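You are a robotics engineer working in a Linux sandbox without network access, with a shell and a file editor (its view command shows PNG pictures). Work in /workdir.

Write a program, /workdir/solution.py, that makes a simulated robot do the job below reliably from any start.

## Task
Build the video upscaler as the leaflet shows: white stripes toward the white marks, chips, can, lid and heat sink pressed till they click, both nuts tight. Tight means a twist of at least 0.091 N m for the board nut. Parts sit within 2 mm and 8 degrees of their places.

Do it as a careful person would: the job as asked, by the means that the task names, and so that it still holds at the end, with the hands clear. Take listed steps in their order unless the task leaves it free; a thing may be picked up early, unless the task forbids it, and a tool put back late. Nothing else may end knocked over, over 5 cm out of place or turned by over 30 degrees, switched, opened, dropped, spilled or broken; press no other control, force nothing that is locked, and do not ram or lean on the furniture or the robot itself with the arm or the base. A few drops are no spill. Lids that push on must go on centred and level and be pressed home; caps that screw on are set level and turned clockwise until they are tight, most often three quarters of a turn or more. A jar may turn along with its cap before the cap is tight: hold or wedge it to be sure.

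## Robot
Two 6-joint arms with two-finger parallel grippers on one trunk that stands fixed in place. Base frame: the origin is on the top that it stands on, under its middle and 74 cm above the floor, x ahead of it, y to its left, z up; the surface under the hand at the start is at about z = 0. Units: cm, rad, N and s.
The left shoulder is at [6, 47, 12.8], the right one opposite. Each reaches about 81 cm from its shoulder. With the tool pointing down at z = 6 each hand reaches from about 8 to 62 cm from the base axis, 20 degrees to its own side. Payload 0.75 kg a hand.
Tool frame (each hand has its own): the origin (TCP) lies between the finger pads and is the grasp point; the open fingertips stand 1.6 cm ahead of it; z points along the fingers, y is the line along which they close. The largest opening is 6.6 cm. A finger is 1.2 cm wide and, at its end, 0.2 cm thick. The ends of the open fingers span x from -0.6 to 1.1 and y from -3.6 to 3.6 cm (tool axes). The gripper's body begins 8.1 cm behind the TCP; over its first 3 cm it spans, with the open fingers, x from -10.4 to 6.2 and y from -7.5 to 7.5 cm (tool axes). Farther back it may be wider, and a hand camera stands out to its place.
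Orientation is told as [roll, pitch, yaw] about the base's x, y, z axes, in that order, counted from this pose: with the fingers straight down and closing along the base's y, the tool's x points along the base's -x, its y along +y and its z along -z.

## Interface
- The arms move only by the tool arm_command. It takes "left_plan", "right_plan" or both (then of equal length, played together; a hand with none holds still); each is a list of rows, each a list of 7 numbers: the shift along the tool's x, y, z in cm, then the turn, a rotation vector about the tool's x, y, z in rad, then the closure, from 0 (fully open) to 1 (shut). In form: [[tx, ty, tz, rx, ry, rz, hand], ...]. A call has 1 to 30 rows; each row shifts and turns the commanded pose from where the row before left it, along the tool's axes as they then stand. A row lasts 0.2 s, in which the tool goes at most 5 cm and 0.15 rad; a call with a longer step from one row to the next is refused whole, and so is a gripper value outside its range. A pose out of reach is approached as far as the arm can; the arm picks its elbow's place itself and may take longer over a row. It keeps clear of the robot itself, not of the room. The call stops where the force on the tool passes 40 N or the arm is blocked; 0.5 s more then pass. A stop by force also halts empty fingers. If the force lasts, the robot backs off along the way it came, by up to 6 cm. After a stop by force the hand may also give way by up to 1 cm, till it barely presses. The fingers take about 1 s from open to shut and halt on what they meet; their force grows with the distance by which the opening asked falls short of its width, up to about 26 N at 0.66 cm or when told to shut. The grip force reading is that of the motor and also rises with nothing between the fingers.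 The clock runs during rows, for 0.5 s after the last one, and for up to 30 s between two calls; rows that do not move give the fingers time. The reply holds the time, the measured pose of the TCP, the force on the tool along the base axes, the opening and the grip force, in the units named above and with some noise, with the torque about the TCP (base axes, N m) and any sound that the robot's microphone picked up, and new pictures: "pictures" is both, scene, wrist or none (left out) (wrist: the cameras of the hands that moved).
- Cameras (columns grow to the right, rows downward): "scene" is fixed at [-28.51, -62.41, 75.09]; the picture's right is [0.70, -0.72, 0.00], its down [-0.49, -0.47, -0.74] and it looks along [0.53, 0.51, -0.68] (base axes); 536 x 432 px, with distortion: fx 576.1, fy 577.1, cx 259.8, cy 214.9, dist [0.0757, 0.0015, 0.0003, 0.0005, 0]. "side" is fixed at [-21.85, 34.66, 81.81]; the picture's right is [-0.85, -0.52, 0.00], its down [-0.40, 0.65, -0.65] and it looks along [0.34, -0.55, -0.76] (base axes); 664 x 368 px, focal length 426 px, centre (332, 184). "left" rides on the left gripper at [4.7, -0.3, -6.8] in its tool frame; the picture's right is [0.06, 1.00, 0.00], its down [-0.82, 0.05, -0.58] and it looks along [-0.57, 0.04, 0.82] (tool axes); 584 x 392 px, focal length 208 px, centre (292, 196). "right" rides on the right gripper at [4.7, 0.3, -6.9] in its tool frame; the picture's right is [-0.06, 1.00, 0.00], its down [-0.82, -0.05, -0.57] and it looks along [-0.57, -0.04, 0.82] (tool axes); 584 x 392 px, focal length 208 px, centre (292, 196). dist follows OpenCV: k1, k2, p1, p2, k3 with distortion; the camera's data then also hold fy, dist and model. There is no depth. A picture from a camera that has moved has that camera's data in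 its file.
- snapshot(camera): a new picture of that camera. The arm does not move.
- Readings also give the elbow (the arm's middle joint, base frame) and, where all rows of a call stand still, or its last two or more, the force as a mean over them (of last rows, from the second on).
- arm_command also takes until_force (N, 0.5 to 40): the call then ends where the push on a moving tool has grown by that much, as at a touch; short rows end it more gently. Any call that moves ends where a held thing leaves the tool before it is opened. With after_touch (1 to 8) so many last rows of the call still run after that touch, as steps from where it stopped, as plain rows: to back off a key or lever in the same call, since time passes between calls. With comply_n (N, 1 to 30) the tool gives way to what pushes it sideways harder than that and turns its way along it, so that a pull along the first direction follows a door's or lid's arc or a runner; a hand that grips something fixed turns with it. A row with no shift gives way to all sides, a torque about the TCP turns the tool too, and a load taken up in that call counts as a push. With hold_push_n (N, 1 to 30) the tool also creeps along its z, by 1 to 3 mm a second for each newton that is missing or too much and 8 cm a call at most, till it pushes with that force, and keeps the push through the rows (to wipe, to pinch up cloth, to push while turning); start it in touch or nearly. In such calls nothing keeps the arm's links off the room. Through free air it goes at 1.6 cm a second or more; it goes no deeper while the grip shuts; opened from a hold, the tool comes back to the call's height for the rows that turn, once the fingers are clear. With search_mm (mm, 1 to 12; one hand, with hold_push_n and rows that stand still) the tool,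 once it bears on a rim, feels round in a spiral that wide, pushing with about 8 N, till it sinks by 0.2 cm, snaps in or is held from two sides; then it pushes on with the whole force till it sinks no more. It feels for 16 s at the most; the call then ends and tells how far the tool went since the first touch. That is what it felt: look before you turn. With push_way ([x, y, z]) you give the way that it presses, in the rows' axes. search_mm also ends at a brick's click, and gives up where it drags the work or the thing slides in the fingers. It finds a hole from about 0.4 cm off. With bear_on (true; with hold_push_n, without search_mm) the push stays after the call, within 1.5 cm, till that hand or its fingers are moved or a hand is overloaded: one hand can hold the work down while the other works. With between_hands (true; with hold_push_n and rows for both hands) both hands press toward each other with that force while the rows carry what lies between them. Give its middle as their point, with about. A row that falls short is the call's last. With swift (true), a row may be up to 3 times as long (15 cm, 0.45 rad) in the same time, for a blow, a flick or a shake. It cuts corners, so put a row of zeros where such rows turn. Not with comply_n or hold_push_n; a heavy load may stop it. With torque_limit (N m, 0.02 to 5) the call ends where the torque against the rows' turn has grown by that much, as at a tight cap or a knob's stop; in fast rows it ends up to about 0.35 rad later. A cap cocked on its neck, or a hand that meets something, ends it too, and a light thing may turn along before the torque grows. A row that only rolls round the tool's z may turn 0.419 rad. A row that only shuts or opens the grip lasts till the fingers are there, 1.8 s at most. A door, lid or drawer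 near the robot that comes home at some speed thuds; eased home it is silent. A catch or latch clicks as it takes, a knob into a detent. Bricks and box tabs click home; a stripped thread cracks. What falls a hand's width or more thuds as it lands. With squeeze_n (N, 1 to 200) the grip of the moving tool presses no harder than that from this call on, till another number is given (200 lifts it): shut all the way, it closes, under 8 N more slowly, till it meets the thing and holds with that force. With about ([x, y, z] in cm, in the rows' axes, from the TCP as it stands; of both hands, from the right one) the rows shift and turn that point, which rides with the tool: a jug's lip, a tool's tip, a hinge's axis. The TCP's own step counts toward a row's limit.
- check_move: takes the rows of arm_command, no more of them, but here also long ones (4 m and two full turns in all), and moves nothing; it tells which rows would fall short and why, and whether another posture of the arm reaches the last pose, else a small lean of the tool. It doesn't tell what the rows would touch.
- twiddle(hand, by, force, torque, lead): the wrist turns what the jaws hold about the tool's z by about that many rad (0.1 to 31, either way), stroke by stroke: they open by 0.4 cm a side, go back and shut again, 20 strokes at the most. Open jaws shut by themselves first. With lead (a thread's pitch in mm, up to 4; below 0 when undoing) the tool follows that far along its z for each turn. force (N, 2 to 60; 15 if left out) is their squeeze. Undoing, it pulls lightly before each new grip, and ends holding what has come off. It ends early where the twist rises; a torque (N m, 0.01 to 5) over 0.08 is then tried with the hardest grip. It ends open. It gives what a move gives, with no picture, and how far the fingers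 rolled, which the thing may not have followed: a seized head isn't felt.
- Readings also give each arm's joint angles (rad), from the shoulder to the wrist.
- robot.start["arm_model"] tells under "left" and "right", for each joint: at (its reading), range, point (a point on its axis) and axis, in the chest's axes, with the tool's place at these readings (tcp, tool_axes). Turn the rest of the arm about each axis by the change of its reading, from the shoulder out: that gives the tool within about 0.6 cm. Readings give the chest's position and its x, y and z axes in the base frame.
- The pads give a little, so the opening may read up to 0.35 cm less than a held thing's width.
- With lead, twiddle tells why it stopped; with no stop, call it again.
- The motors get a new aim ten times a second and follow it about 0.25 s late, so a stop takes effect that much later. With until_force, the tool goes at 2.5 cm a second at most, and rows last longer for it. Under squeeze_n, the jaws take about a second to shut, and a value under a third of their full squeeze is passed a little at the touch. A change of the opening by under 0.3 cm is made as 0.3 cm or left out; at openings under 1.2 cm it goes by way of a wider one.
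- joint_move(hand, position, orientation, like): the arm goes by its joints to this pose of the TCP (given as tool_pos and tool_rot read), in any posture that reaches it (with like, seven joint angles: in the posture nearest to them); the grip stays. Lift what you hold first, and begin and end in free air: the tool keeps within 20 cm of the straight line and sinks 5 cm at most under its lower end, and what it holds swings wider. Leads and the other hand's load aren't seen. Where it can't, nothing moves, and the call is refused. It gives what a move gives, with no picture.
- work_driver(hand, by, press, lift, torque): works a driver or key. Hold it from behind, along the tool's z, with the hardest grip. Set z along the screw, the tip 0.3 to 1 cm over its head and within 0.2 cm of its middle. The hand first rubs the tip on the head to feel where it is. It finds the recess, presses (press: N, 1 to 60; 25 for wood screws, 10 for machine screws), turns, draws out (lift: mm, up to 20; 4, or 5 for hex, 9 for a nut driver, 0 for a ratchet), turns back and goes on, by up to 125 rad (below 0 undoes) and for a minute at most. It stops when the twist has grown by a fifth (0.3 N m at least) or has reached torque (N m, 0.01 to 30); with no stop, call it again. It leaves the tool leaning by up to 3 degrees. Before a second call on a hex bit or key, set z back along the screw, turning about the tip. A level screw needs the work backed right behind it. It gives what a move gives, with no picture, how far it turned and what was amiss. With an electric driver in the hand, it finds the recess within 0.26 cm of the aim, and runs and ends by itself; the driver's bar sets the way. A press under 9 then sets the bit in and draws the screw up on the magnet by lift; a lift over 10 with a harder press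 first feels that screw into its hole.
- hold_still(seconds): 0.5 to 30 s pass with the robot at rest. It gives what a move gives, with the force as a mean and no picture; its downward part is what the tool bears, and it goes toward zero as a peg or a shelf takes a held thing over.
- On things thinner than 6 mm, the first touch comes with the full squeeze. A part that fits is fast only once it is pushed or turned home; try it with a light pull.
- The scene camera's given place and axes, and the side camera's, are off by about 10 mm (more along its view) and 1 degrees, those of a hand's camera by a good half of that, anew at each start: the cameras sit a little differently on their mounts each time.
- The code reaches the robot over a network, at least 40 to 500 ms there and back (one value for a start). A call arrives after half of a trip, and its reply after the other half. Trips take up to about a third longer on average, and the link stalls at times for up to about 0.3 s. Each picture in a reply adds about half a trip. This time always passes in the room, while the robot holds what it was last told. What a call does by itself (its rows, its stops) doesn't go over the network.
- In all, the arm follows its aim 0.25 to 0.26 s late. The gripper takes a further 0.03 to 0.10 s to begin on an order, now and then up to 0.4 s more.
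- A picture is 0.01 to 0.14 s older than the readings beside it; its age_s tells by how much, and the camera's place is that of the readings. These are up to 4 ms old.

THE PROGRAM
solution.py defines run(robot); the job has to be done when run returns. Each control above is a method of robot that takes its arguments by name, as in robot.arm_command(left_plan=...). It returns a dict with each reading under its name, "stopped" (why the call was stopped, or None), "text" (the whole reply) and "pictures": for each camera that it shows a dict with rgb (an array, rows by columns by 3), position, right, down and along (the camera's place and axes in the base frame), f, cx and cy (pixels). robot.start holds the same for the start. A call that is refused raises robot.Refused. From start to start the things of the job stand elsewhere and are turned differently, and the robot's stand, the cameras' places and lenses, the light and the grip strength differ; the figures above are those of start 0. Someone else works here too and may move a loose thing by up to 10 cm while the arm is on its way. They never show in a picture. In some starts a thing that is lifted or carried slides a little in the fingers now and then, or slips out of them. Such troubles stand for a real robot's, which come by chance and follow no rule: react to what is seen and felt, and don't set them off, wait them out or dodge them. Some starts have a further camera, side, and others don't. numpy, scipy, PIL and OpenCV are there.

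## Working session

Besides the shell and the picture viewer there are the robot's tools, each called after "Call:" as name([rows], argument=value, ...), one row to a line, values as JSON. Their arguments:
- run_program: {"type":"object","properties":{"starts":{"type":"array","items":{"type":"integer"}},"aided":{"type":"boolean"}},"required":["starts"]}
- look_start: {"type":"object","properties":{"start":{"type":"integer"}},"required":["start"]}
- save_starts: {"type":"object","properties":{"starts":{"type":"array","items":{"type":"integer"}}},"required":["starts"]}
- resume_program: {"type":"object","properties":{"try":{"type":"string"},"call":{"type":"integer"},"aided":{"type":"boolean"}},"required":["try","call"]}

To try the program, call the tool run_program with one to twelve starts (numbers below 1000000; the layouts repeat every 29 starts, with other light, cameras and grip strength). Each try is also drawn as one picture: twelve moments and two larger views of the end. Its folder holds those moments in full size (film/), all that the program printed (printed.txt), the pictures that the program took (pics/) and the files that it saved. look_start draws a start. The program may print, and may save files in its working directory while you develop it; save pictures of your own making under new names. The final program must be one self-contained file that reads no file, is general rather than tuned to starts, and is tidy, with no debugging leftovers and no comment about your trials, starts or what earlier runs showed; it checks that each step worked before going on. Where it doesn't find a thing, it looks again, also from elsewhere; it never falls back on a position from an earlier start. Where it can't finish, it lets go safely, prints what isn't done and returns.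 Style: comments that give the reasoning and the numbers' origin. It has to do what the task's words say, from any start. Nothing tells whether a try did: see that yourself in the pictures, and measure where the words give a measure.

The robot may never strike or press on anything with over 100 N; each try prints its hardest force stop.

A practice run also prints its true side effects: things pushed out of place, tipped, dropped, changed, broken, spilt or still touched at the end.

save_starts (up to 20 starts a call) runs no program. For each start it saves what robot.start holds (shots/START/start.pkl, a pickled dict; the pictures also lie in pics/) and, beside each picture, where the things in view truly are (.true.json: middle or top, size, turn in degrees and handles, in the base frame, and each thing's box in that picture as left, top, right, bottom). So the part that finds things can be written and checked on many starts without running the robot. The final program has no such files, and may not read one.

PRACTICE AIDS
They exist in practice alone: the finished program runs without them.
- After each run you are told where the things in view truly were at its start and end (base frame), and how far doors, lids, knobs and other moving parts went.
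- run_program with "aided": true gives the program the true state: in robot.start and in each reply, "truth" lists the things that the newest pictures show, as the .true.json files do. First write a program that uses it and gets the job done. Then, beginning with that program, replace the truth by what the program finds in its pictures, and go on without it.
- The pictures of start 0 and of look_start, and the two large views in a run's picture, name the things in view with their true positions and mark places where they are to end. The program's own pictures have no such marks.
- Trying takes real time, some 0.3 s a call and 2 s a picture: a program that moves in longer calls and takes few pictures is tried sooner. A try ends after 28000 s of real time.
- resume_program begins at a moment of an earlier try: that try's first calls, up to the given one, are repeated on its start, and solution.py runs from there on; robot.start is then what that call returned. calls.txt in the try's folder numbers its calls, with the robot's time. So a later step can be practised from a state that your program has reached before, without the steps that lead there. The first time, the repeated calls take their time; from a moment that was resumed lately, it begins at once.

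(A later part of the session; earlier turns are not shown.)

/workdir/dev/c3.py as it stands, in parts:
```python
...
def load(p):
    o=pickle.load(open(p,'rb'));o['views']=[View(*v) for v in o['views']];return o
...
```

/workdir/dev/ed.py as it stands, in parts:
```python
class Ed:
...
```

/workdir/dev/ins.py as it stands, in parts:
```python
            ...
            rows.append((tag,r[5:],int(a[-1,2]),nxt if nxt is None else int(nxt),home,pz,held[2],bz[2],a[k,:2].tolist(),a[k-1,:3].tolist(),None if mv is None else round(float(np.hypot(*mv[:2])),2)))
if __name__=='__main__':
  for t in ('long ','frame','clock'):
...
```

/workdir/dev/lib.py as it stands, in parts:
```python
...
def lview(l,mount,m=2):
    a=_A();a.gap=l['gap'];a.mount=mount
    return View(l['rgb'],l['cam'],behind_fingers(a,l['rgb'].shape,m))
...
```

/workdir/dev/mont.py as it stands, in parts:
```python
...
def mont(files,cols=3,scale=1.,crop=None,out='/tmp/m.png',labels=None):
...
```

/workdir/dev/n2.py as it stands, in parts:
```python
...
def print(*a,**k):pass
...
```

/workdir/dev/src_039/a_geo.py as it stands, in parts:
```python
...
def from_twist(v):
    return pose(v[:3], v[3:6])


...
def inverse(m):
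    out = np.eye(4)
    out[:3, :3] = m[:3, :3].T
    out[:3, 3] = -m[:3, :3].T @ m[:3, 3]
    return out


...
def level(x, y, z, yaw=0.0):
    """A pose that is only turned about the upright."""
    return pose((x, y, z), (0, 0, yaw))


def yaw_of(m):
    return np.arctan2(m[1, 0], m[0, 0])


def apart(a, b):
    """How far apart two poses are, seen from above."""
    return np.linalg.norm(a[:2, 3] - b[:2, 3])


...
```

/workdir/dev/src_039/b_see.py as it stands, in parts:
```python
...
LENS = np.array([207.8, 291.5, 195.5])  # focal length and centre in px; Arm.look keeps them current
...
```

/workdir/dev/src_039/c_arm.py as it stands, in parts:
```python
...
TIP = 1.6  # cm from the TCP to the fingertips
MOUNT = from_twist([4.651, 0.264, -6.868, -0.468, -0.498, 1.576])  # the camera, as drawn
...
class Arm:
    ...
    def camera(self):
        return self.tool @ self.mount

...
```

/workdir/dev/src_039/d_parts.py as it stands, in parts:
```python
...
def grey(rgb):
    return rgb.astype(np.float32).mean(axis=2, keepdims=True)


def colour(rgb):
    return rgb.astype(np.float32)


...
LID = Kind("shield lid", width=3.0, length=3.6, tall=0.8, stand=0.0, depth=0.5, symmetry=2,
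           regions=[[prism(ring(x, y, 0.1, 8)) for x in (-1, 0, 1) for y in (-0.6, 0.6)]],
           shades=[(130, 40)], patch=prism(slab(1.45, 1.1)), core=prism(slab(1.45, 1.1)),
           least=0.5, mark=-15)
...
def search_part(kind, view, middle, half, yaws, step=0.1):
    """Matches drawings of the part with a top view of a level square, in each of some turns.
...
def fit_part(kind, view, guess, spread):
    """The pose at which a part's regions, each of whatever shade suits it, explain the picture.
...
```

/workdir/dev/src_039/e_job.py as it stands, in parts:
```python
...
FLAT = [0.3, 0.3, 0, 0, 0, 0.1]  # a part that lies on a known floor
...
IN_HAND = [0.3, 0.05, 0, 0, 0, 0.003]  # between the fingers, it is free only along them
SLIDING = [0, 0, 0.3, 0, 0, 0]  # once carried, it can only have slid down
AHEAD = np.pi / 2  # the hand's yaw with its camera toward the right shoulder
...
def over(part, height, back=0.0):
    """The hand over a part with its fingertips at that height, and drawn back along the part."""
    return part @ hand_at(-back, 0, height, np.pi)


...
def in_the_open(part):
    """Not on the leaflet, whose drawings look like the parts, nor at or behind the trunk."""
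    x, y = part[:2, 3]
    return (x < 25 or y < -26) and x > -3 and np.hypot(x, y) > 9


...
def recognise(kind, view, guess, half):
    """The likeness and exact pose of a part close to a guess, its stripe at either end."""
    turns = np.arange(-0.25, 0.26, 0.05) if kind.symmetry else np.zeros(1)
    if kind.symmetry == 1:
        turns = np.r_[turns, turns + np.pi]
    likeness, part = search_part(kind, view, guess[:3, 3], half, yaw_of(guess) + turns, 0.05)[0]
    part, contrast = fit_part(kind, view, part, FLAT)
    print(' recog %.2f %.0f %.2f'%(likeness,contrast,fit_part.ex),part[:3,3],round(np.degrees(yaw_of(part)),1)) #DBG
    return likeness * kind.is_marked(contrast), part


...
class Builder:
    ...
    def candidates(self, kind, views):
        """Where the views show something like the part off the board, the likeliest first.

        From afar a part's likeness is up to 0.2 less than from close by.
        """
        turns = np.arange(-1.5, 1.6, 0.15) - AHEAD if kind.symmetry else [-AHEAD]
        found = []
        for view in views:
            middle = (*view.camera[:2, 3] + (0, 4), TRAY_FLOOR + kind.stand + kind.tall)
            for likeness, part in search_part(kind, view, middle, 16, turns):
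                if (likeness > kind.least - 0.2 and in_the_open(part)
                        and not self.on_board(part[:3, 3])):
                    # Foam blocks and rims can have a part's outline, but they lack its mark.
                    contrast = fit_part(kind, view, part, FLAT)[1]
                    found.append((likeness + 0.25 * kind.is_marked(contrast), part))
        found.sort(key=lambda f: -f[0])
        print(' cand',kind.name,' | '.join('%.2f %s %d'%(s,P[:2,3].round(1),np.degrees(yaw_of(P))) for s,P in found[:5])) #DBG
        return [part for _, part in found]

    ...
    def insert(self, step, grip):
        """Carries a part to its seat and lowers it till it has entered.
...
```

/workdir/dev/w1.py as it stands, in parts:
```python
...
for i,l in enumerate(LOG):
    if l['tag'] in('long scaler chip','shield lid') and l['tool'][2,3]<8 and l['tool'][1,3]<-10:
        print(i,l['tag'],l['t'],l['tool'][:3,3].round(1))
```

```bash
cd /workdir && cat > dev/w2.py <<'E'
exec(open('dev/lib.py').read());exec(open('src/e_job.py').read())
import glob
LOG=pickle.load(open(glob.glob('runs/041*221*')[0]+'/log.pkl','rb'))[0]
ids=[18,34,64,65,108,109,168,169]
mont([LOG[i]['rgb'] for i in ids],4,1.5,(170,90,420,330),'m.png',[str(i) for i in ids])
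E
python3 dev/w2.py
```

```text
(no output)
```

View /workdir/m.png

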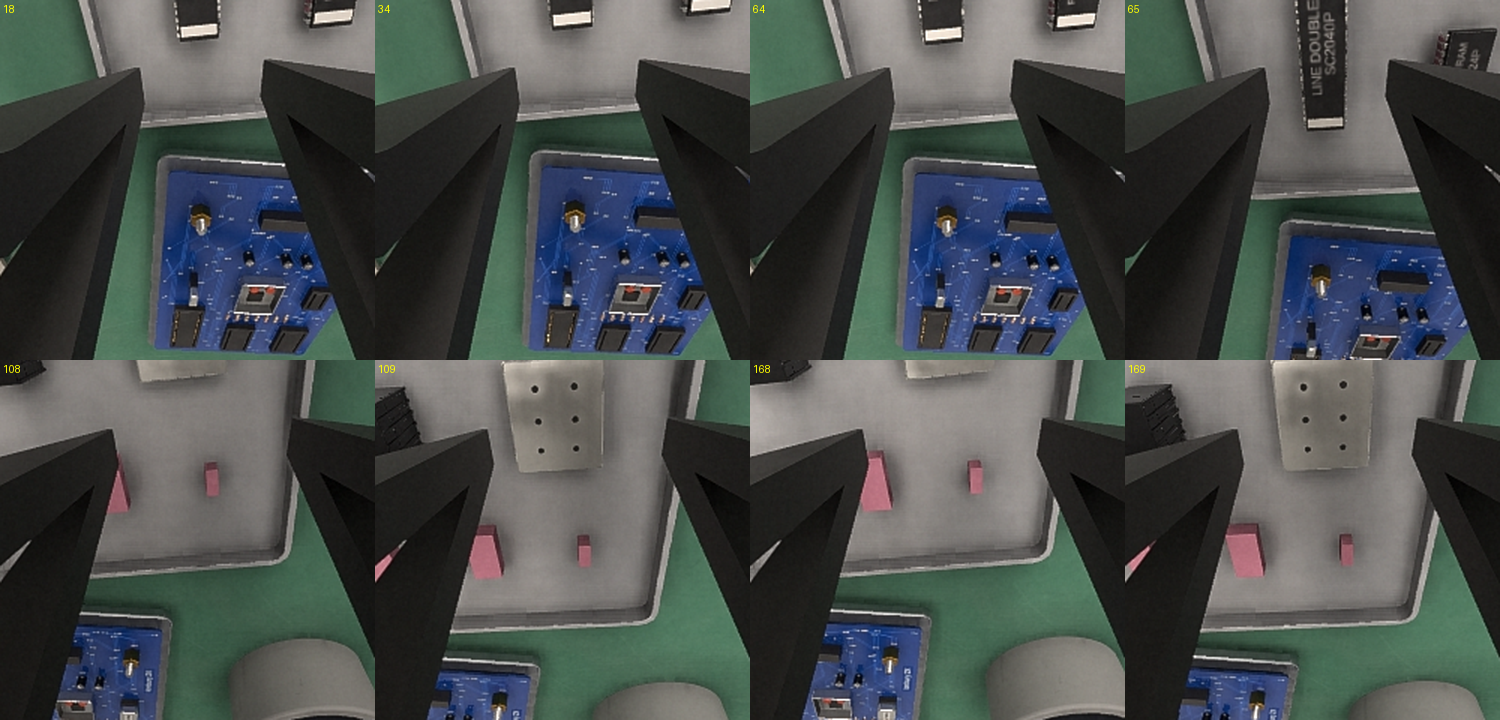

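```bash
cd /workdir && sed -i 's/(170,90,420,330)/(190,0,400,190)/; s/4,1.5,/4,1.8,/' dev/w2.py && python3 dev/w2.py
```

```text
(no output)
```

View /workdir/m.png

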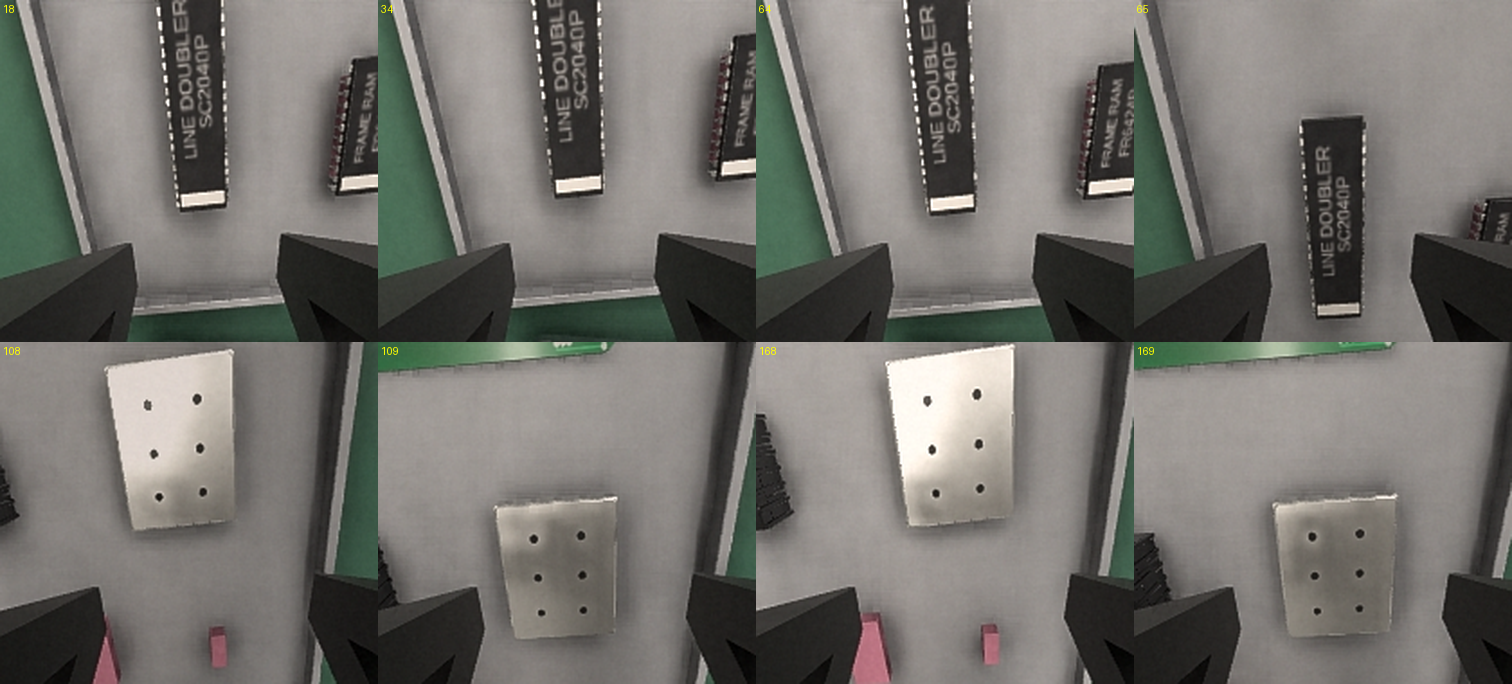

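```bash
cd /workdir && ls runs/*/log.pkl | wc -l && ls runs/*/log.pkl | cut -d/ -f2 | cut -d_ -f1 | uniq -c | tr '\n' ' ' && nproc && cat > dev/w3.py <<'E'
exec(open('dev/lib.py').read());exec(open('src/e_job.py').read().replace("    print(' recog","    #").replace("        print(' cand","        #"))
import glob,sys
from multiprocessing import Pool
cv2.setNumThreads(1)
def specks(rgb):
    shade=grey(rgb)[...,0]
    soft=cv2.GaussianBlur(shade,(0,0),0.7)
    return (130*(shade+20)/(cv2.morphologyEx(soft,cv2.MORPH_CLOSE,np.ones((9,9)))+20))[...,None]
NEW=replace(LID,channel=specks)
def one(f):
    LOG=pickle.load(open(f,'rb'))[0]
    L=[l for l in LOG if l['tag']=='shield lid' and 'mount' in l]
    out=[]
    # the close views: those before the pick
    ref=None
    for l in L:
        for u in l['truth'] or []:
            if u['name']=='shield lid' and ref is None: ref=u
    if ref is None: return f,None
    P=level(ref['centre'][0],ref['centre'][1],1.2,np.radians(ref['yaw']))
    scans=L[:6]
    close=[l for l in L[6:9] if l['tool'][2,3]<7.5 and l['tool'][2,3]>4 and np.linalg.norm(l['tool'][:2,3]-P[:2,3])<4.5][:2]
    s=''
    for kind in (LID,NEW):
        s+=' ||'
        for l in close:
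            v=lview(l,l['mount']);LENS[:]=LENS
            r=search_part(kind,v,P[:3,3],1.8,yaw_of(P)+np.arange(-.25,.26,.05),.05)
            t=search_part(kind,v,P[:3,3],0.55,yaw_of(P)+np.arange(-.25,.26,.05),.05)[0]
            sh=max(search_part(kind,v,(t[1]@level(d,0,0))[:3,3],0.2,yaw_of(P)+np.arange(-.25,.26,.05),.05)[0][0] for d in(-1,1))
            p,c=fit_part(kind,v,t[1],FLAT)
            s+=' %.2f/%.2f %4.0f'%(t[0],sh,c)
        tr,fa=[],[]
        for l in scans:
            v=lview(l,l['mount'])
            for k,p in search_part(kind,v,(*v.camera[:2,3]+(0,4),1.2),16,np.arange(-1.5,1.6,.15)-AHEAD):
                if not in_the_open(p) or p[1,3]>-9: continue
                (tr if apart(p,P)<.7 else fa if apart(p,P)>2.6 else []).append(k)
        s+=' far %.2f/%.2f'%(max(tr+[0]),max(fa+[0]))
    return f,s
if __name__=='__main__':
    fs=sorted(sum((glob.glob('runs/%s*/log.pkl'%a) for a in sys.argv[1:]),[]))
    with Pool(4) as p:
        for f,s in p.imap(one,fs): print(f[5:17],s)
E
timeout 560 python3 dev/w3.py 039 041
```

```text
145
      1 004       1 005       2 006       1 007       2 009       1 010       1 011       1 012       1 013       1 014       1 015       1 016       1 017       1 019       2 022       4 023      12 024      12 025       1 026      12 027       8 028       6 029       4 030       1 031      12 032      12 033       4 034      12 035       3 038      12 039      12 041 2
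039_start121  || 0.42/0.31  -37 0.57/0.44  -27 far 0.39/0.30 || 0.58/0.51  -24 0.60/0.52  -24 far 0.00/0.37
039_start129  || 0.48/0.40  -38 0.54/0.36  -35 far 0.31/0.34 || 0.61/0.52  -24 0.59/0.50  -25 far 0.00/0.42
039_start130  || 0.46/0.26  -62 0.79/0.67  -51 far 0.84/0.31 || 0.76/0.67  -51 0.87/0.70  -55 far 0.84/0.43
039_start134  || 0.52/0.44  -98 0.62/0.68  -72 far 0.80/0.30 || 0.84/0.69  -49 0.86/0.75  -54 far 0.80/0.44
039_start137  || 0.81/0.48  -84 0.86/0.71  -55 far 0.84/0.27 || 0.91/0.77  -60 0.90/0.75  -55 far 0.80/0.37
039_start141  || 0.70/0.57  -63 0.85/0.64  -54 far 0.90/0.30 || 0.88/0.75  -71 0.89/0.77  -63 far 0.87/0.39
039_start146  || 0.48/0.40  -48 0.58/0.50  -36 far 0.32/0.27 || 0.62/0.52  -26 0.64/0.55  -23 far 0.00/0.35
039_start150  || 0.74/0.59  -78 0.87/0.68  -69 far 0.55/0.31 || 0.86/0.72  -49 0.84/0.71  -46 far 0.50/0.41
039_start156  || 0.30/0.28  -62 0.54/0.45  -35 far 0.00/0.35 || 0.57/0.49  -35 0.61/0.52  -31 far 0.00/0.49
039_start157  || 0.62/0.43 -136 0.74/0.70  -65 far 0.71/0.29 || 0.84/0.74  -88 0.85/0.75  -76 far 0.73/0.43
039_start160  || 0.67/0.49  -62 0.87/0.66  -43 far 0.60/0.34 || 0.84/0.69  -43 0.83/0.65  -42 far 0.53/0.38
039_start161  || 0.44/0.36  -38 0.37/0.28  -18 far 0.00/0.31 || 0.58/0.49  -23 0.52/0.43  -13 far 0.00/0.37
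041_start206  || 0.76/0.49 -100 0.80/0.71  -54 far 0.89/0.28 || 0.87/0.74  -69 0.89/0.76  -63 far 0.87/0.39
041_start207  || 0.55/0.40  -74 0.74/0.66  -61 far 0.53/0.29 || 0.77/0.68  -91 0.84/0.75  -82 far 0.63/0.33
041_start215  || 0.56/0.46  -87 0.80/0.68  -65 far 0.78/0.29 || 0.84/0.75  -72 0.87/0.75  -68 far 0.78/0.38
041_start216  || 0.29/0.26  -30 0.52/0.44  -21 far 0.00/0.37 || 0.54/0.47  -19 0.58/0.47  -21 far 0.00/0.45
041_start217  || 0.63/0.37  -64 0.85/0.75  -48 far 0.81/0.28 || 0.84/0.74  -61 0.89/0.76  -56 far 0.79/0.41
041_start218  || 0.41/0.36  -64 0.78/0.58  -79 far 0.72/0.28 || 0.86/0.75  -63 0.88/0.76  -63 far 0.70/0.37
041_start219  || 0.46/0.34  -63 0.47/0.39  -23 far 0.00/0.28 || 0.65/0.54  -13 0.63/0.53   -7 far 0.00/0.33
041_start220  || 0.39/0.37  -75 0.50/0.69  -56 far 0.00/0.27 || 0.55/0.77  -50 0.56/0.78  -44 far 0.41/0.36
041_start221  || 0.61/0.53 -132 0.56/0.59  -79 far 0.71/0.29 || 0.86/0.74  -84 0.83/0.74  -84 far 0.75/0.36
041_start222  || 0.58/0.38  -91 0.72/0.69  -56 far 0.67/0.31 || 0.84/0.75  -55 0.83/0.74  -51 far 0.64/0.43
041_start223  || 0.44/0.34 -152 0.64/0.62  -76 far 0.49/0.27 || 0.74/0.68  -90 0.81/0.73  -86 far 0.59/0.36
041_start224  || 0.61/0.38 -106 0.80/0.70  -69 far 0.87/0.31 || 0.85/0.75  -69 0.89/0.76  -63 far 0.84/0.42
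```

```bash
cd /workdir && cat > dev/w3.py <<'E'
exec(open('dev/lib.py').read());exec(open('src/e_job.py').read().replace("    print(' recog","    #").replace("        print(' cand","        #"))
import glob,sys,re
from multiprocessing import Pool
cv2.setNumThreads(1)
def specks(rgb):
    shade=grey(rgb)
    around=cv2.morphologyEx(cv2.GaussianBlur(shade,(0,0),0.7),cv2.MORPH_CLOSE,np.ones((9,9)))
    return 130*(shade+20)/(around[...,None]+20)
OLD=replace(LID,channel=grey)
NEW=replace(LID,channel=specks)
def one(f):
    LOG=pickle.load(open(f,'rb'))[0]
    L=[l for l in LOG if l['tag']=='shield lid' and 'mount' in l]
    txt=open(f.replace('log.pkl','dbg.txt')).read()
    if '== shield lid' not in txt or not L: return f,None
    sec=txt.split('== shield lid')[1].split(' pick z')[0]
    m=re.findall(r'recog \S+ \S+ \S+ \[\s*(\S+)\s+(\S+)\s+(\S+)\s*\] (\S+)',sec)
    if not m: return f,None
    x,y,z,yaw=map(float,m[-1]);P=level(x,y,z,np.radians(yaw))
    k=[i for i,l in enumerate(L) if l['tool'][2,3]<3]
    if not k: return f,None
    k=k[0];close=L[k-2:k];j=max(i for i in range(k) if L[i]['tool'][2,3]>13);scans=L[j-5:j+1]
    s=''
    ys=yaw_of(P)+np.arange(-.1,.11,.05)
    for kind in (OLD,NEW):
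        s+=' ||'
        for l in close:
            v=lview(l,l['mount'])
            t=search_part(kind,v,P[:3,3],0.3,ys,.05)[0]
            sh=max(search_part(kind,v,(t[1]@level(d,0,0))[:3,3],0.2,ys,.05)[0][0] for d in(-1,1))
            p,c=fit_part(kind,v,t[1],FLAT)
            s+=' %.2f/%.2f %4.0f %.2f'%(t[0],sh,c,apart(p,P))
        tr,fa=[],[]
        for l in scans:
            v=lview(l,l['mount'])
            for k,p in search_part(kind,v,(*v.camera[:2,3]+(0,4),1.2),16,np.arange(-1.5,1.6,.15)-AHEAD):
                if not in_the_open(p) or p[1,3]>-9: continue
                (tr if apart(p,P)<.7 else fa if apart(p,P)>2.6 else []).append((k,fit_part(kind,v,p,FLAT)[1] if k>.3 else 0))
        s+=' far %.2f %3.0f/%.2f %3.0f'%(*max(tr+[(0,0)]),*max(fa+[(0,0)]))
    return f,s
if __name__=='__main__':
    fs=sorted(sum((glob.glob('runs/%s*/log.pkl'%a) for a in sys.argv[1:]),[]))
    with Pool(2) as p:
        for f,s in p.imap(one,fs): print(f[5:17],s)
E
timeout 570 python3 dev/w3.py 039 041
```

```text
039_start121  || 0.77/0.49  -63 0.02 0.92/0.61  -47 0.00 far 0.74 -58/0.30 -15 || 0.89/0.76  -53 0.02 0.92/0.76  -50 0.00 far 0.70 -39/0.37 -13
039_start129  || 0.72/0.57  -72 0.03 0.88/0.55  -58 0.00 far 0.78 -59/0.29   0 || 0.88/0.75  -62 0.03 0.91/0.76  -59 0.00 far 0.76 -41/0.39 -28
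039_start130  || 0.48/0.27  -62 0.02 0.82/0.68  -51 0.00 far 0.84 -57/0.31 -25 || 0.80/0.69  -51 0.01 0.90/0.72  -55 0.00 far 0.84 -37/0.43 -23
039_start134  || 0.70/0.45  -91 0.01 0.69/0.70  -66 0.00 far 0.80 -68/0.30 -27 || 0.84/0.70  -43 0.01 0.89/0.75  -53 0.00 far 0.80 -41/0.44 -24
039_start137  || 0.80/0.49  -84 0.01 0.89/0.73  -55 0.00 far 0.84 -62/0.27   0 || 0.91/0.77  -60 0.01 0.92/0.77  -55 0.00 far 0.80 -40/0.37  -6
039_start141  || 0.69/0.56  -63 0.01 0.86/0.64  -54 0.00 far 0.90 -42/0.30   0 || 0.87/0.74  -71 0.02 0.90/0.77  -63 0.00 far 0.87 -35/0.39 -25
039_start146  || 0.71/0.53 -117 0.01 0.74/0.62 -102 0.00 far 0.65 -42/0.27   0 || 0.84/0.73  -90 0.01 0.83/0.74  -82 0.00 far 0.70 -29/0.35 -28
039_start150  || 0.77/0.60  -78 0.02 0.93/0.69  -69 0.00 far 0.55 -57/0.31 -20 || 0.89/0.74  -48 0.02 0.90/0.71  -45 0.00 far 0.50 -25/0.41 -20
039_start156  || 0.68/0.52  -85 0.02 0.85/0.67  -60 0.00 far 0.72 -83/0.27   0 || 0.88/0.75  -74 0.02 0.91/0.79  -68 0.00 far 0.75 -51/0.35 -38
039_start157  || 0.62/0.43 -134 0.03 0.77/0.71  -64 0.00 far 0.71 -42/0.29   0 || 0.85/0.73  -87 0.03 0.89/0.77  -76 0.00 far 0.73 -58/0.43 -29
039_start160  || 0.67/0.48  -62 0.04 0.89/0.67  -43 0.00 far 0.60 -35/0.34 -16 || 0.85/0.69  -43 0.04 0.85/0.67  -42 0.00 far 0.53 -26/0.38 -21
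039_start161  || 0.88/0.46  -57 0.01 0.92/0.72  -41 0.00 far 0.83 -65/0.31 -25 || 0.92/0.78  -53 0.01 0.91/0.76  -48 0.00 far 0.79 -40/0.37 -22
041_start206  || 0.77/0.49  -99 0.01 0.82/0.72  -54 0.00 far 0.89 -43/0.28   0 || 0.89/0.76  -69 0.01 0.91/0.77  -62 0.00 far 0.87 -39/0.39 -27
041_start207  || 0.57/0.41  -75 0.00 0.76/0.68  -61 0.00 far 0.53 -100/0.29   0 || 0.79/0.69  -90 0.01 0.86/0.77  -82 0.00 far 0.63 -60/0.33  -9
041_start215  || 0.56/0.46  -87 0.02 0.82/0.70  -65 0.00 far 0.78 -47/0.29   0 || 0.84/0.74  -72 0.02 0.90/0.77  -68 0.00 far 0.78 -38/0.38 -24
041_start216  || 0.57/0.37  -66 0.01 0.87/0.73  -45 0.00 far 0.78 -50/0.30   0 || 0.87/0.76  -56 0.01 0.88/0.75  -50 0.00 far 0.76 -44/0.40 -11
041_start217  || 0.63/0.35  -64 0.02 0.87/0.75  -48 0.00 far 0.81 -41/0.28   0 || 0.85/0.74  -60 0.02 0.91/0.76  -56 0.00 far 0.79 -45/0.41 -22
041_start218  || 0.54/0.45 -134 0.01 0.84/0.59  -61 0.00 far 0.72 -55/0.28   0 || 0.88/0.77  -71 0.01 0.90/0.79  -60 0.00 far 0.70 -37/0.37 -30
041_start219  || 0.67/0.45 -129 0.02 0.76/0.67  -73 0.00 far 0.65 -49/0.28   0 || 0.83/0.73  -91 0.02 0.86/0.77  -84 0.00 far 0.74 -46/0.33 -38
041_start220  || 0.65/0.49 -163 0.01 0.71/0.64 -113 0.00 far 0.49 -59/0.27   0 || 0.78/0.71  -92 0.02 0.81/0.73  -88 0.00 far 0.57 -36/0.34 -10
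041_start221  || 0.64/0.50 -147 0.03 0.66/0.62  -78 0.00 far 0.72 -47/0.29   0 || 0.84/0.72  -88 0.03 0.87/0.77  -84 0.00 far 0.76 -35/0.41 -35
041_start222  || 0.59/0.40  -92 0.02 0.77/0.70  -56 0.00 far 0.67 -72/0.31 -21 || 0.86/0.75  -56 0.03 0.89/0.75  -52 0.00 far 0.64 -40/0.43 -25
041_start223  || 0.44/0.33 -150 0.03 0.67/0.64  -76 0.00 far 0.49 -115/0.27   0 || 0.74/0.67  -90 0.03 0.84/0.74  -86 0.00 far 0.59 -60/0.36 -22
041_start224  || 0.62/0.37 -106 0.01 0.80/0.70  -68 0.00 far 0.87 -53/0.31 -18 || 0.87/0.76  -69 0.01 0.89/0.77  -63 0.00 far 0.84 -43/0.42 -29
```

```bash
cd /workdir && cat > dev/w4.py <<'E'
exec(open('dev/w3.py').read().split('def one')[0])
def one(f):
    LOG=pickle.load(open(f,'rb'))[0]
    L=[l for l in LOG if l['tag']=='shield lid' and 'mount' in l]
    txt=open(f.replace('log.pkl','dbg.txt')).read()
    sec=txt.split('== shield lid')[1].split(' pick z')[0]
    m=re.findall(r'recog \S+ \S+ \S+ \[\s*(\S+)\s+(\S+)\s+(\S+)\s*\] (\S+)',sec)
    x,y,z,yaw=map(float,m[-1]);part=level(x,y,z,np.radians(yaw))
    k=[i for i,l in enumerate(L) if l['tool'][2,3]<3][0]
    l,l2=L[k],L[k+1];s=''
    middle = inverse(part) @ l['tool'] @ inverse(over(np.eye(4), 0))
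    for kind in(OLD,NEW):
        now,c=fit_part(kind,lview(l,l['mount']),part @ level(0, middle[1, 3], 0, yaw_of(middle)), IN_HAND)
        grip=inverse(l['tool'])@now
        g2=inverse(l2['tool'])@fit_part(kind,lview(l2,l2['mount']),l2['tool']@grip,SLIDING)[0]
        g3=inverse(l2['tool'])@fit_part(kind,lview(l2,l2['mount']),l2['tool']@grip@level(0,0,.25),SLIDING)[0]
        s+=' || %s %.0f slid %.3f %.3f'%(grip[:3,3],c,(g2-grip)[2,3],(g3-grip)[2,3])
    # other things from close by
    best=[]
    for l in LOG:
        if l['tag'] not in('shield lid','survey','end') and 4<l['tool'][2,3]<6.2 and l['tool'][1,3]<-11 and l['gap']>2.5:
            v=lview(l,l['mount'])
            for lk,p in search_part(NEW,v,(*l['tool'][:2,3],1.2),2,np.arange(-.25,.26,.1)-AHEAD,.05)[:1]:
                if apart(p,part)>3.2: best.append((round(float(lk),2),l['tag'][:5]))
    return f,s+' '+str(max(best))
if __name__=='__main__':
    fs=sorted(sum((glob.glob('runs/%s*/log.pkl'%a) for a in sys.argv[1:]),[]))
    with Pool(2) as p:
        for f,s in p.imap(one,fs): print(f[5:17],s)
E
timeout 570 python3 dev/w4.py 039 041
```

```text
039_start121  || [-0.065 -0.045  1.031] -42 slid 0.002 0.002 || [-0.064 -0.045  1.031] -54 slid 0.000 0.000 (0.39, 'clock')
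039_start129  || [-0.069 -0.025  1.024] -66 slid 0.001 0.002 || [-0.068 -0.026  1.024] -65 slid 0.000 0.001 (0.37, 'clock')
039_start130  || [-0.007  0.003  0.942] -52 slid -0.001 0.000 || [-0.007  0.003  0.942] -61 slid -0.002 -0.000 (0.39, 'clock')
039_start134  || [-0.033  0.021  0.994] -71 slid 0.002 0.003 || [-0.033  0.021  0.994] -61 slid 0.003 0.004 (0.39, 'clock')
039_start137  || [-0.027 -0.002  1.009] -56 slid -0.002 -0.002 || [-0.026 -0.002  1.009] -63 slid -0.002 -0.002 (0.4, 'clock')
039_start141  || [-0.122 -0.012  1.037] -55 slid 0.004 0.007 || [-0.121 -0.012  1.037] -70 slid 0.004 0.005 (0.36, 'clock')
039_start146  || [-0.078 -0.023  1.025] -94 slid 0.006 0.013 || [-0.077 -0.024  1.025] -90 slid 0.003 0.006 (0.4, 'clock')
039_start150  || [-0.053  0.027  0.992] -72 slid -0.002 -0.002 || [-0.052  0.029  0.992] -50 slid -0.001 -0.001 (0.39, 'clock')
039_start156  || [-0.053 -0.009  1.056] -58 slid 0.003 0.006 || [-0.052 -0.009  1.056] -75 slid 0.003 0.004 (0.35, 'clock')
039_start157  || [ 0.07  -0.019  1.059] -58 slid 0.004 0.005 || [ 0.07  -0.02   1.059] -80 slid 0.003 0.004 (0.3, 'clock')
039_start160  || [ 0.063 -0.032  1.013] -41 slid 0.004 0.004 || [ 0.064 -0.033  1.013] -46 slid 0.003 0.002 (0.43, 'clock')
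039_start161  || [-0.027 -0.009  1.101] -42 slid 0.001 0.001 || [-0.027 -0.009  1.101] -53 slid 0.001 0.001 (0.36, 'clock')
041_start206  || [-0.021  0.02   1.055] -50 slid 0.004 0.005 || [-0.021  0.019  1.055] -67 slid 0.005 0.005 (0.31, 'board')
041_start207  || [-0.047  0.006  0.935] -58 slid 0.000 0.003 || [-0.046  0.007  0.935] -83 slid 0.001 0.003 (0.31, 'board')
041_start215  || [0.058 0.019 1.042] -71 slid 0.006 0.009 || [0.059 0.018 1.042] -77 slid 0.004 0.005 (0.34, 'clock')
041_start216  || [-0.073  0.029  0.968] -49 slid -0.001 -0.001 || [-0.072  0.03   0.968] -59 slid -0.001 -0.001 (0.31, 'board')
041_start217  || [ 0.011 -0.018  1.024] -53 slid 0.001 0.001 || [ 0.013 -0.018  1.024] -64 slid -0.001 -0.000 (0.37, 'clock')
041_start218  || [0.034 0.013 1.12 ] -62 slid 0.001 0.002 || [0.035 0.013 1.12 ] -67 slid 0.000 0.001 (0.36, 'clock')
041_start219  || [-0.142 -0.031  0.981] -70 slid 0.207 -0.442 || [-0.141 -0.031  0.981] -85 slid 0.204 0.212 (0.31, 'board')
041_start220  || [-0.08  -0.011  0.925] -106 slid 0.007 0.012 || [-0.08  -0.012  0.925] -91 slid 0.007 0.009 (0.38, 'heat ')
041_start221  || [0.013 0.005 1.073] -62 slid -0.002 0.003 || [0.013 0.006 1.073] -85 slid -0.001 0.001 (0.31, 'outpu')
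041_start222  || [-0.125  0.025  0.998] -53 slid 0.229 -0.496 || [-0.123  0.025  0.998] -60 slid 0.226 0.229 (0.32, 'board')
041_start223  || [-0.049 -0.     0.968] -73 slid 0.000 0.006 || [-0.048 -0.     0.968] -88 slid 0.001 0.004 (0.32, 'outpu')
041_start224  || [-0.025 -0.017  1.015] -67 slid 0.004 0.005 || [-0.025 -0.017  1.015] -71 slid 0.005 0.005 (0.32, 'clock')
```

```bash
cd /workdir && timeout 575 python3 dev/w3.py 035 033 032 2>&1 | awk -F'\\|\\|' '{print $1 $3}'
```

```text
032_start100   0.83/0.73  -94 0.01 0.84/0.76  -90 0.00 far 0.60 -42/0.34 -41
032_start117   0.79/0.66  -97 0.03 0.85/0.75  -89 0.00 far 0.62 -67/0.33 -21
032_start121   0.88/0.76  -52 0.03 0.91/0.73  -48 0.00 far 0.64 -40/0.38 -15
032_start128   0.81/0.72  -92 0.03 0.84/0.74  -85 0.00 far 0.72 -42/0.35 -22
032_start129 None
032_start130 None
032_start131   0.83/0.74  -88 0.01 0.87/0.76  -77 0.00 far 0.63 -40/0.42 -38
032_start132   0.86/0.76  -83 0.01 0.88/0.76  -75 0.00 far 0.83 -39/0.34 -16
032_start133   0.90/0.77  -54 0.01 0.92/0.75  -51 0.00 far 0.65 -38/0.38 -10
032_start134   0.84/0.72  -49 0.02 0.91/0.76  -55 0.00 far 0.80 -41/0.43 -22
032_start135   0.90/0.77  -64 0.01 0.92/0.78  -61 0.00 far 0.72 -44/0.43 -27
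032_start136   0.81/0.72  -94 0.02 0.80/0.72  -92 0.00 far 0.61 -69/0.35 -33
033_start129   0.89/0.75  -63 0.03 0.92/0.77  -59 0.00 far 0.67 -31/0.40 -26
033_start130   0.74/0.63  -50 0.02 0.90/0.76  -52 0.00 far 0.86 -42/0.43 -22
033_start134   0.86/0.73  -53 0.01 0.88/0.74  -51 0.00 far 0.77 -39/0.41 -22
033_start137   0.91/0.77  -59 0.01 0.92/0.77  -55 0.00 far 0.76 -39/0.42 -24
033_start138   0.87/0.75  -76 0.05 0.91/0.75  -65 0.00 far 0.77 -37/0.49 -37
033_start139   0.80/0.69  -43 0.02 0.85/0.67  -43 0.00 far 0.58 -32/0.40 -19
033_start140   0.89/0.76  -70 0.02 0.90/0.76  -61 0.00 far 0.74 -49/0.36 -13
033_start141   0.88/0.75  -71 0.02 0.90/0.78  -65 0.00 far 0.82 -39/0.39 -27
033_start142   0.89/0.77  -85 0.01 0.87/0.76  -82 0.00 far 0.69 -48/0.42 -31
033_start143 None
033_start144   0.90/0.77  -59 0.01 0.92/0.76  -57 0.00 far 0.77 -33/0.46 -33
033_start145   0.81/0.70  -77 0.02 0.89/0.77  -71 0.00 far 0.78 -31/0.42 -22
035_start146   0.84/0.74  -90 0.04 0.84/0.74  -82 0.00 far 0.71 -31/0.35 -12
035_start147   0.88/0.73  -48 0.01 0.89/0.71  -47 0.00 far 0.76 -36/0.40 -21
035_start148   0.81/0.72  -86 0.02 0.89/0.77  -77 0.00 far 0.85 -34/0.37 -28
035_start149   0.88/0.71  -47 0.02 0.86/0.69  -44 0.00 far 0.60 -30/0.41 -22
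035_start150   0.89/0.75  -47 0.01 0.90/0.71  -46 0.00 far 0.00   0/0.38 -27
035_start151   0.84/0.74  -83 0.02 0.88/0.78  -78 0.00 far 0.86 -37/0.41 -22
035_start152   0.83/0.69  -41 0.02 0.87/0.73  -44 0.00 far 0.00   0/0.43 -36
035_start153   0.83/0.74  -91 0.02 0.85/0.76  -86 0.00 far 0.68 -41/0.33 -36
035_start155   0.87/0.75  -70 0.02 0.90/0.77  -65 0.00 far 0.78 -50/0.40 -26
035_start156 None
035_start157   0.85/0.75  -87 0.02 0.89/0.78  -79 0.00 far 0.68 -37/0.38 -25
035_start160   0.85/0.74  -44 0.01 0.87/0.69  -44 0.00 far 0.63 -38/0.40 -27
```

```bash
cd /workdir && python3 - <<'E'
import sys;sys.path.insert(0,'dev')
from ed import Ed
r=Ed('src/d_parts.py')
r('''def colour(rgb):
    return rgb.astype(np.float32)
''','''def colour(rgb):
    return rgb.astype(np.float32)


def specks(rgb):
    """Keeps only dark spots under 9 px, on an even grey of 130; a sheen then does not count."""
    shade = grey(rgb)
    around = cv2.morphologyEx(cv2.GaussianBlur(shade, (0, 0), 0.7), cv2.MORPH_CLOSE, np.ones((9, 9)))
    return 130 * (shade + 20) / (around[..., None] + 20)
''')
r("# The lid is as grey as the tray, so it is known by its six holes.","# The lid is as grey as the tray, and shiny, so it is known by its six holes.")
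r("           least=0.5, mark=-15)","           least=0.6, mark=-15, channel=specks)")
r('''    around = cv2.morphologyEx(cv2.GaussianBlur(shade, (0, 0), 0.7), cv2.MORPH_CLOSE, np.ones((9, 9)))
''','''    soft = cv2.GaussianBlur(shade, (0, 0), 0.7)
    around = cv2.morphologyEx(soft, cv2.MORPH_CLOSE, np.ones((9, 9)))
''')
r=Ed('src/e_job.py')
r('''def cross_sights(views, poses):''','''def field_end(mount, height):
    """How far out on its own side the camera sees, with 15 px to spare, below the fingertips."""
    ray = mount[:3, :3] @ (0, 15 - LENS[2], LENS[0])
    return mount[0, 3] + ray[0] / ray[2] * (TIP + height - mount[2, 3])


def cross_sights(views, poses):''')
r('''        for _ in range(3):
            views, poses = [], []
            # The two lines of sight part by enough to tell the part's height.
            for back, height, turn in ((3.2, 3.6, 0.5), (0.0, 2.0, 2.0)):
''','''        # The two lines of sight part by enough to tell the part's height, with all of it in view.
        aside = min(3.2, field_end(self.arm.mount, 3.6) - kind.patch[:, 0].max())
        for _ in range(3):
            views, poses = [], []
            for back, height, turn in ((aside, 3.6, 0.5), (0.0, 2.0, 2.0)):
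''')
E
cat dev/ed.py; diff -r src dev/src_039; cat dev/drop1.py; for d in runs/*; do if ! grep -q HOOK $d/dbg.txt 2>/dev/null; then cat $d/dbg.txt $d/printed.txt 2>/dev/null | grep -A1 -E 'Trouble: the .* is not in the fingers' | head -2 | tr '\n' ' ' | cut -c1-260 | sed "s|^|${d#runs/} |" | grep . ; fi; done
```

```text
class Ed:
    def __init__(s,p): s.p=p;s.s=open(p).read()
    def __call__(s,a,b):
        assert s.s.count(a)==1,(s.s.count(a),a)
        s.s=s.s.replace(a,b);open(s.p,'w').write(s.s)
diff -r src/d_parts.py dev/src_039/d_parts.py
22,29d21
< def specks(rgb):
<     """Keeps only dark spots under 9 px, on an even grey of 130; a sheen then does not count."""
<     shade = grey(rgb)
<     soft = cv2.GaussianBlur(shade, (0, 0), 0.7)
<     around = cv2.morphologyEx(soft, cv2.MORPH_CLOSE, np.ones((9, 9)))
<     return 130 * (shade + 20) / (around[..., None] + 20)
< 
< 
77c69
< # The lid is as grey as the tray, and shiny, so it is known by its six holes.
---
> # The lid is as grey as the tray, so it is known by its six holes.
81c73
<            least=0.6, mark=-15, channel=specks)
---
>            least=0.5, mark=-15)
diff -r src/e_job.py dev/src_039/e_job.py
70,75d69
< def field_end(mount, height):
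<     """How far out on its own side the camera sees, with 15 px to spare, below the fingertips."""
<     ray = mount[:3, :3] @ (0, 15 - LENS[2], LENS[0])
<     return mount[0, 3] + ray[0] / ray[2] * (TIP + height - mount[2, 3])
< 
< 
296,297d289
<         # The two lines of sight part by enough to tell the part's height, with all of it in view.
<         aside = min(3.2, field_end(self.arm.mount, 3.6) - kind.patch[:, 0].max())
300c292,293
<             for back, height, turn in ((aside, 3.6, 0.5), (0.0, 2.0, 2.0)):
---
>             # The two lines of sight part by enough to tell the part's height.
>             for back, height, turn in ((3.2, 3.6, 0.5), (0.0, 2.0, 2.0)):

# ---- dev: each part slips out once on its way; the program's own recovery follows
import random
def run(robot):
    np.set_printoptions(precision=3,suppress=True,linewidth=200)
    b=Builder(robot);arm=b.arm
    rng=random.Random(SEED+int(abs(robot.start['right_tool_pos'][0]*1000+robot.start['left_ft_force'][0]*77)))
    play=arm.play;st={}
    def hooked(rows,**k):
        if st.get('mode') and b.held and arm.closure==1:
            st['calls']=st.get('calls',0)+1
            n=None
            if st['mode']=='transit' and len(rows)>10: n=max(2,int(len(rows)*rng.uniform(.1,1)))
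            if st['mode']=='descend' and len(rows)<3 and 'pictures' not in k and b.on_board(arm.tool[:3,3]):
                st['k']-=1
                if st['k']<0: n=0
            if st['mode']=='slide' and 'pictures' in k and b.on_board(arm.tool[:3,3]):
                print('HOOK slide');st['mode']=None;raise Trouble('hook')
            if n is not None:
                print('HOOK',st['mode'],n,len(rows),arm.tool[:3,3]);st['mode']=None
                c=1-(arm.gap+.5)/OPENING
                play(rows[:n]+[r[:6]+[c] for r in (rows[n:n+2]+arm.rest(2))])
                play(arm.rest(4));arm.aim=arm.chain.forward(arm.q)
                b.held=None
                raise Trouble('hook')
        return play(rows,**k)
    arm.play=hooked
    def tighten(step):
        arm.roll(1.2,0.2);arm.ease();arm.grip(2.5);arm.rise(3.5);arm.reset_aim();print('nut at',b.feel_and_leave(step))
    b.tighten=tighten
    try:
        b.make_room();b.persist(b.survey,3)
        for step in STEPS:
            kind=step.kind;TAG[0]=kind.name;print('==',kind.name,arm.reply['time_s'])
            b.taken,b.seated=None,False
            st.clear();st.update(mode=rng.choice(['transit','descend','descend','slide']),k=rng.randrange(0,8))
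            try:
                b.persist(lambda:b.fit(step),3);print('HOOK done')
            except Trouble as t:
                print('HOOK FAILED',t);b.back_off()
            b.done.append(step)
        b.go(hand_at(17, -3, 14, AHEAD));arm.grip(OPENING);arm.look()
    except Exception:
        import traceback;print(traceback.format_exc())
    import pickle;pickle.dump((LOG,b.board,None,arm.offsets,arm.mount),open('log.pkl','wb'))
    print('END',arm.reply['time_s'])
SEED=1
025_start103 Trouble: the board nut is not in the fingers   TRUTH 1370.0 [('upscal', [16.0, 1.6, 1.7], -76.0, 0), ('board ', [22.0, -3.9, 3.0], -140.0, 0), ('board ', [17.7, -32.6, 1.0], -89.0, 0)] 
027_start100 Trouble: the board nut is not in the fingers   TRUTH 989.9 [('upscal', [15.3, -0.2, 1.7], -86.0, 0), ('board ', [12.7, -0.6, 2.3], -121.0, 137), ('board ', [20.2, -6.6, 3.0], -106.0, 0)] 
027_start117 Trouble: the board nut is not in the fingers   TRUTH 1119.0 [('upscal', [16.5, 0.5, 1.7], -75.0, 0), ('board ', [22.6, -5.0, 3.0], -83.0, 0), ('board ', [3.9, 6.0, 0.6], -120.0, 0)] 
027_start121 Trouble: the board nut is not in the fingers   TRUTH 1468.0 [('upscal', [17.6, 2.8, 1.7], -98.0, 0), ('board ', [21.0, -4.6, 3.0], -116.0, 0), ('board ', [12.3, -3.4, 3.0], -121.0, 0)] 
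032_start117 Trouble: the board nut is not in the fingers   TRUTH 1011.3 [('upscal', [16.1, 0.4, 1.7], -76.0, 0), ('board ', [20.0, -28.5, 1.0], -96.0, 0), ('board ', [21.9, -5.2, 3.0], -76.0, 0)] 
032_start121 Trouble: the board nut is not in the fingers   TRUTH 1371.4 [('upscal', [17.0, 1.5, 1.7], -93.0, 0), ('board ', [21.0, -5.5, 3.0], -99.0, 0), ('board ', [12.2, -5.1, 3.4], 93.0, 0)] 
035_start157 Trouble: the board nut is not in the fingers   TRUTH 1603.8 [('upscal', [16.2, 0.6, 1.7], -78.0, 0), ('board ', [13.3, -6.9, 3.4], -79.0, 0), ('board ', [21.9, -5.1, 3.0], -85.0, 0)] 
040_start205 Trouble: the board nut is not in the fingers Trouble: the board nut is not in its seat 
```

```bash
cd /workdir && cat > dev/w5.py <<'E'
exec(open('dev/lib.py').read());exec(open('src/e_job.py').read())
import glob,re
for f in sorted(glob.glob('runs/0[34]*/dbg.txt')):
    m=re.findall(r'survey \d+ \S+ \S+ \[.*?\] \[(.*?)\]',open(f).read())
    if m:
        M=MOUNT@from_twist(np.array(m[0].split(),float))
        print('%.1f'%(field_end(M,3.6)-2.775),end=' ')
print()
E
python3 dev/w5.py; grep -n -A14 '== shield' runs/035_start15[02]/dbg.txt | cut -c1-170 | grep -E 'cand|recog'
```

```text
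2.8 2.9 3.9 2.0 2.0 2.8 2.0 3.7 3.3 3.8 3.8 3.2 3.6 3.1 3.2 3.1 2.9 3.8 3.8 3.2 2.7 3.0 3.6 2.7 3.2 2.8 3.4 3.2 2.6 3.4 3.7 4.3 2.5 3.7 3.9 3.4 3.1 4.0 3.9 3.6 2.9 3.8 2.8 2.7 4.3 3.8 2.8 4.3 3.7 3.7 3.9 3.2 2.8 3.1 3.7 4.0 2.8 2.7 4.3 3.5 3.0 2.2 4.1 3.8 2.9 3.4 3.1 3.7 1.8 2.9 2.5 3.0 
runs/035_start150/dbg.txt-78- cand shield lid 0.72 [  5.7 -25.1] -90 | 0.68 [  4.6 -25.2] -81 | 0.59 [  5.9 -26.1] -81
runs/035_start150/dbg.txt-79- recog 0.76 -67 0.82 [  5.789 -25.067   1.2  ] -85.3
runs/035_start150/dbg.txt-80- recog 0.91 -69 0.92 [  5.773 -25.059   1.2  ] -85.4
runs/035_start150/dbg.txt-81- recog 0.92 -69 0.92 [  5.772 -25.066   1.215] -85.4
runs/035_start150/dbg.txt-90- cand shield lid 0.90 [  5.7 -24.9] -81 | 0.57 [  4.5 -24. ] -90 | 0.57 [  5.9 -25.9] -81 | 0.56 [ 11.5 -38.6] -47 | 0.55 [ 13.4 -40.5] -47
runs/035_start150/dbg.txt-91- recog 0.72 -65 0.81 [  5.72  -24.833   1.2  ] -85.0
runs/035_start152/dbg.txt-66- cand shield lid 0.84 [  8.1 -25.1] -90 | 0.68 [  8.2 -26.2] -90 | 0.61 [  6.9 -24.2] -81 | 0.60 [  9.3 -25.1] -90 | 0.58 [  7.  -26.1] -90
runs/035_start152/dbg.txt-67- recog 0.66 -75 0.91 [  8.146 -25.059   1.2  ] -86.3
runs/035_start152/dbg.txt-68- recog 0.83 -55 0.85 [  8.128 -25.084   1.2  ] -86.4
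runs/035_start152/dbg.txt-69- recog 0.86 -56 0.85 [  8.13  -25.068   1.155] -86.4
```

```bash
cd /workdir && cat > dev/w6.py <<'E'
exec(open('dev/w3.py').read().split('def one')[0])
OLD=replace(LID,channel=grey,least=.5);NEW=LID
def one(f):
    LOG,board=pickle.load(open(f,'rb'))[:2]
    L=[l for l in LOG if l['tag']=='shield lid' and 'mount' in l]
    txt=open(f.replace('log.pkl','dbg.txt')).read()
    if '== shield lid' not in txt or not L: return f,None
    sec=txt.split('== shield lid')[1].split(' pick z')[0]
    m=re.findall(r'recog \S+ \S+ \S+ \[\s*(\S+)\s+(\S+)\s+(\S+)\s*\] (\S+)',sec)
    k=[i for i,l in enumerate(L) if l['tool'][2,3]<3]
    if not m or not k: return f,None
    x,y,z,yaw=map(float,m[-1]);P=level(x,y,z,np.radians(yaw))
    j=max(i for i in range(k[0]) if L[i]['tool'][2,3]>13);scans=L[j-5:j+1]
    s=''
    for kind in(OLD,NEW):
        s+=' ||'
        for l in scans[2:]:
            v=lview(l,l['mount'])
            t=search_part(kind,v,P[:3,3],0.5,np.arange(-1.5,1.6,.15)-AHEAD)[0][0]
            r=search_part(kind,v,(*v.camera[:2,3]+(0,4),1.2),16,np.arange(-1.5,1.6,.15)-AHEAD)
            s+=' %.2f(%.2f)'%(t,r[-1][0])
    return f,s
if __name__=='__main__':
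    fs=sorted(sum((glob.glob('runs/%s*/log.pkl'%a) for a in sys.argv[1:]),[]))
    with Pool(2) as p:
        for f,s in p.imap(one,fs): print(f[5:17],s)
E
timeout 570 python3 dev/w6.py 035_start15 039_start150 039_start160 041_start220 033_start139
```

```text
033_start139  || 0.00(0.25) 0.65(0.27) 0.57(0.25) 0.00(0.24) || 0.00(0.32) 0.61(0.36) 0.50(0.33) 0.00(0.33)
035_start150  || 0.00(0.25) 0.44(0.24) 0.28(0.23) -0.00(0.25) || 0.00(0.34) 0.40(0.33) 0.34(0.34) 0.00(0.35)
035_start151  || 0.00(0.21) 0.64(0.24) 0.72(0.27) -0.00(0.24) || 0.00(0.29) 0.74(0.35) 0.77(0.36) -0.00(0.28)
035_start152  || -0.00(0.26) 0.60(0.27) 0.25(0.27) -0.00(0.24) || -0.00(0.34) 0.54(0.36) 0.39(0.36) -0.00(0.33)
035_start153  || -0.00(0.22) 0.48(0.24) 0.60(0.24) 0.00(0.20) || 0.00(0.27) 0.56(0.30) 0.67(0.32) 0.00(0.28)
035_start155  || -0.00(0.23) 0.82(0.24) 0.85(0.24) -0.00(0.23) || -0.00(0.29) 0.86(0.31) 0.84(0.31) 0.00(0.29)
035_start156 None
035_start157  || -0.00(0.24) 0.64(0.23) 0.69(0.26) -0.00(0.22) || 0.00(0.29) 0.70(0.34) 0.70(0.32) -0.00(0.30)
039_start150  || 0.00(0.24) 0.59(0.23) 0.32(0.23) 0.00(0.23) || 0.00(0.34) 0.54(0.34) 0.37(0.34) 0.00(0.34)
039_start160  || 0.53(0.27) 0.56(0.27) 0.00(0.25) -0.00(0.23) || 0.51(0.34) 0.50(0.33) -0.00(0.32) -0.00(0.33)
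041_start220  || -0.00(0.21) 0.44(0.25) 0.49(0.27) -0.00(0.22) || -0.00(0.26) 0.51(0.33) 0.58(0.31) -0.00(0.28)
```

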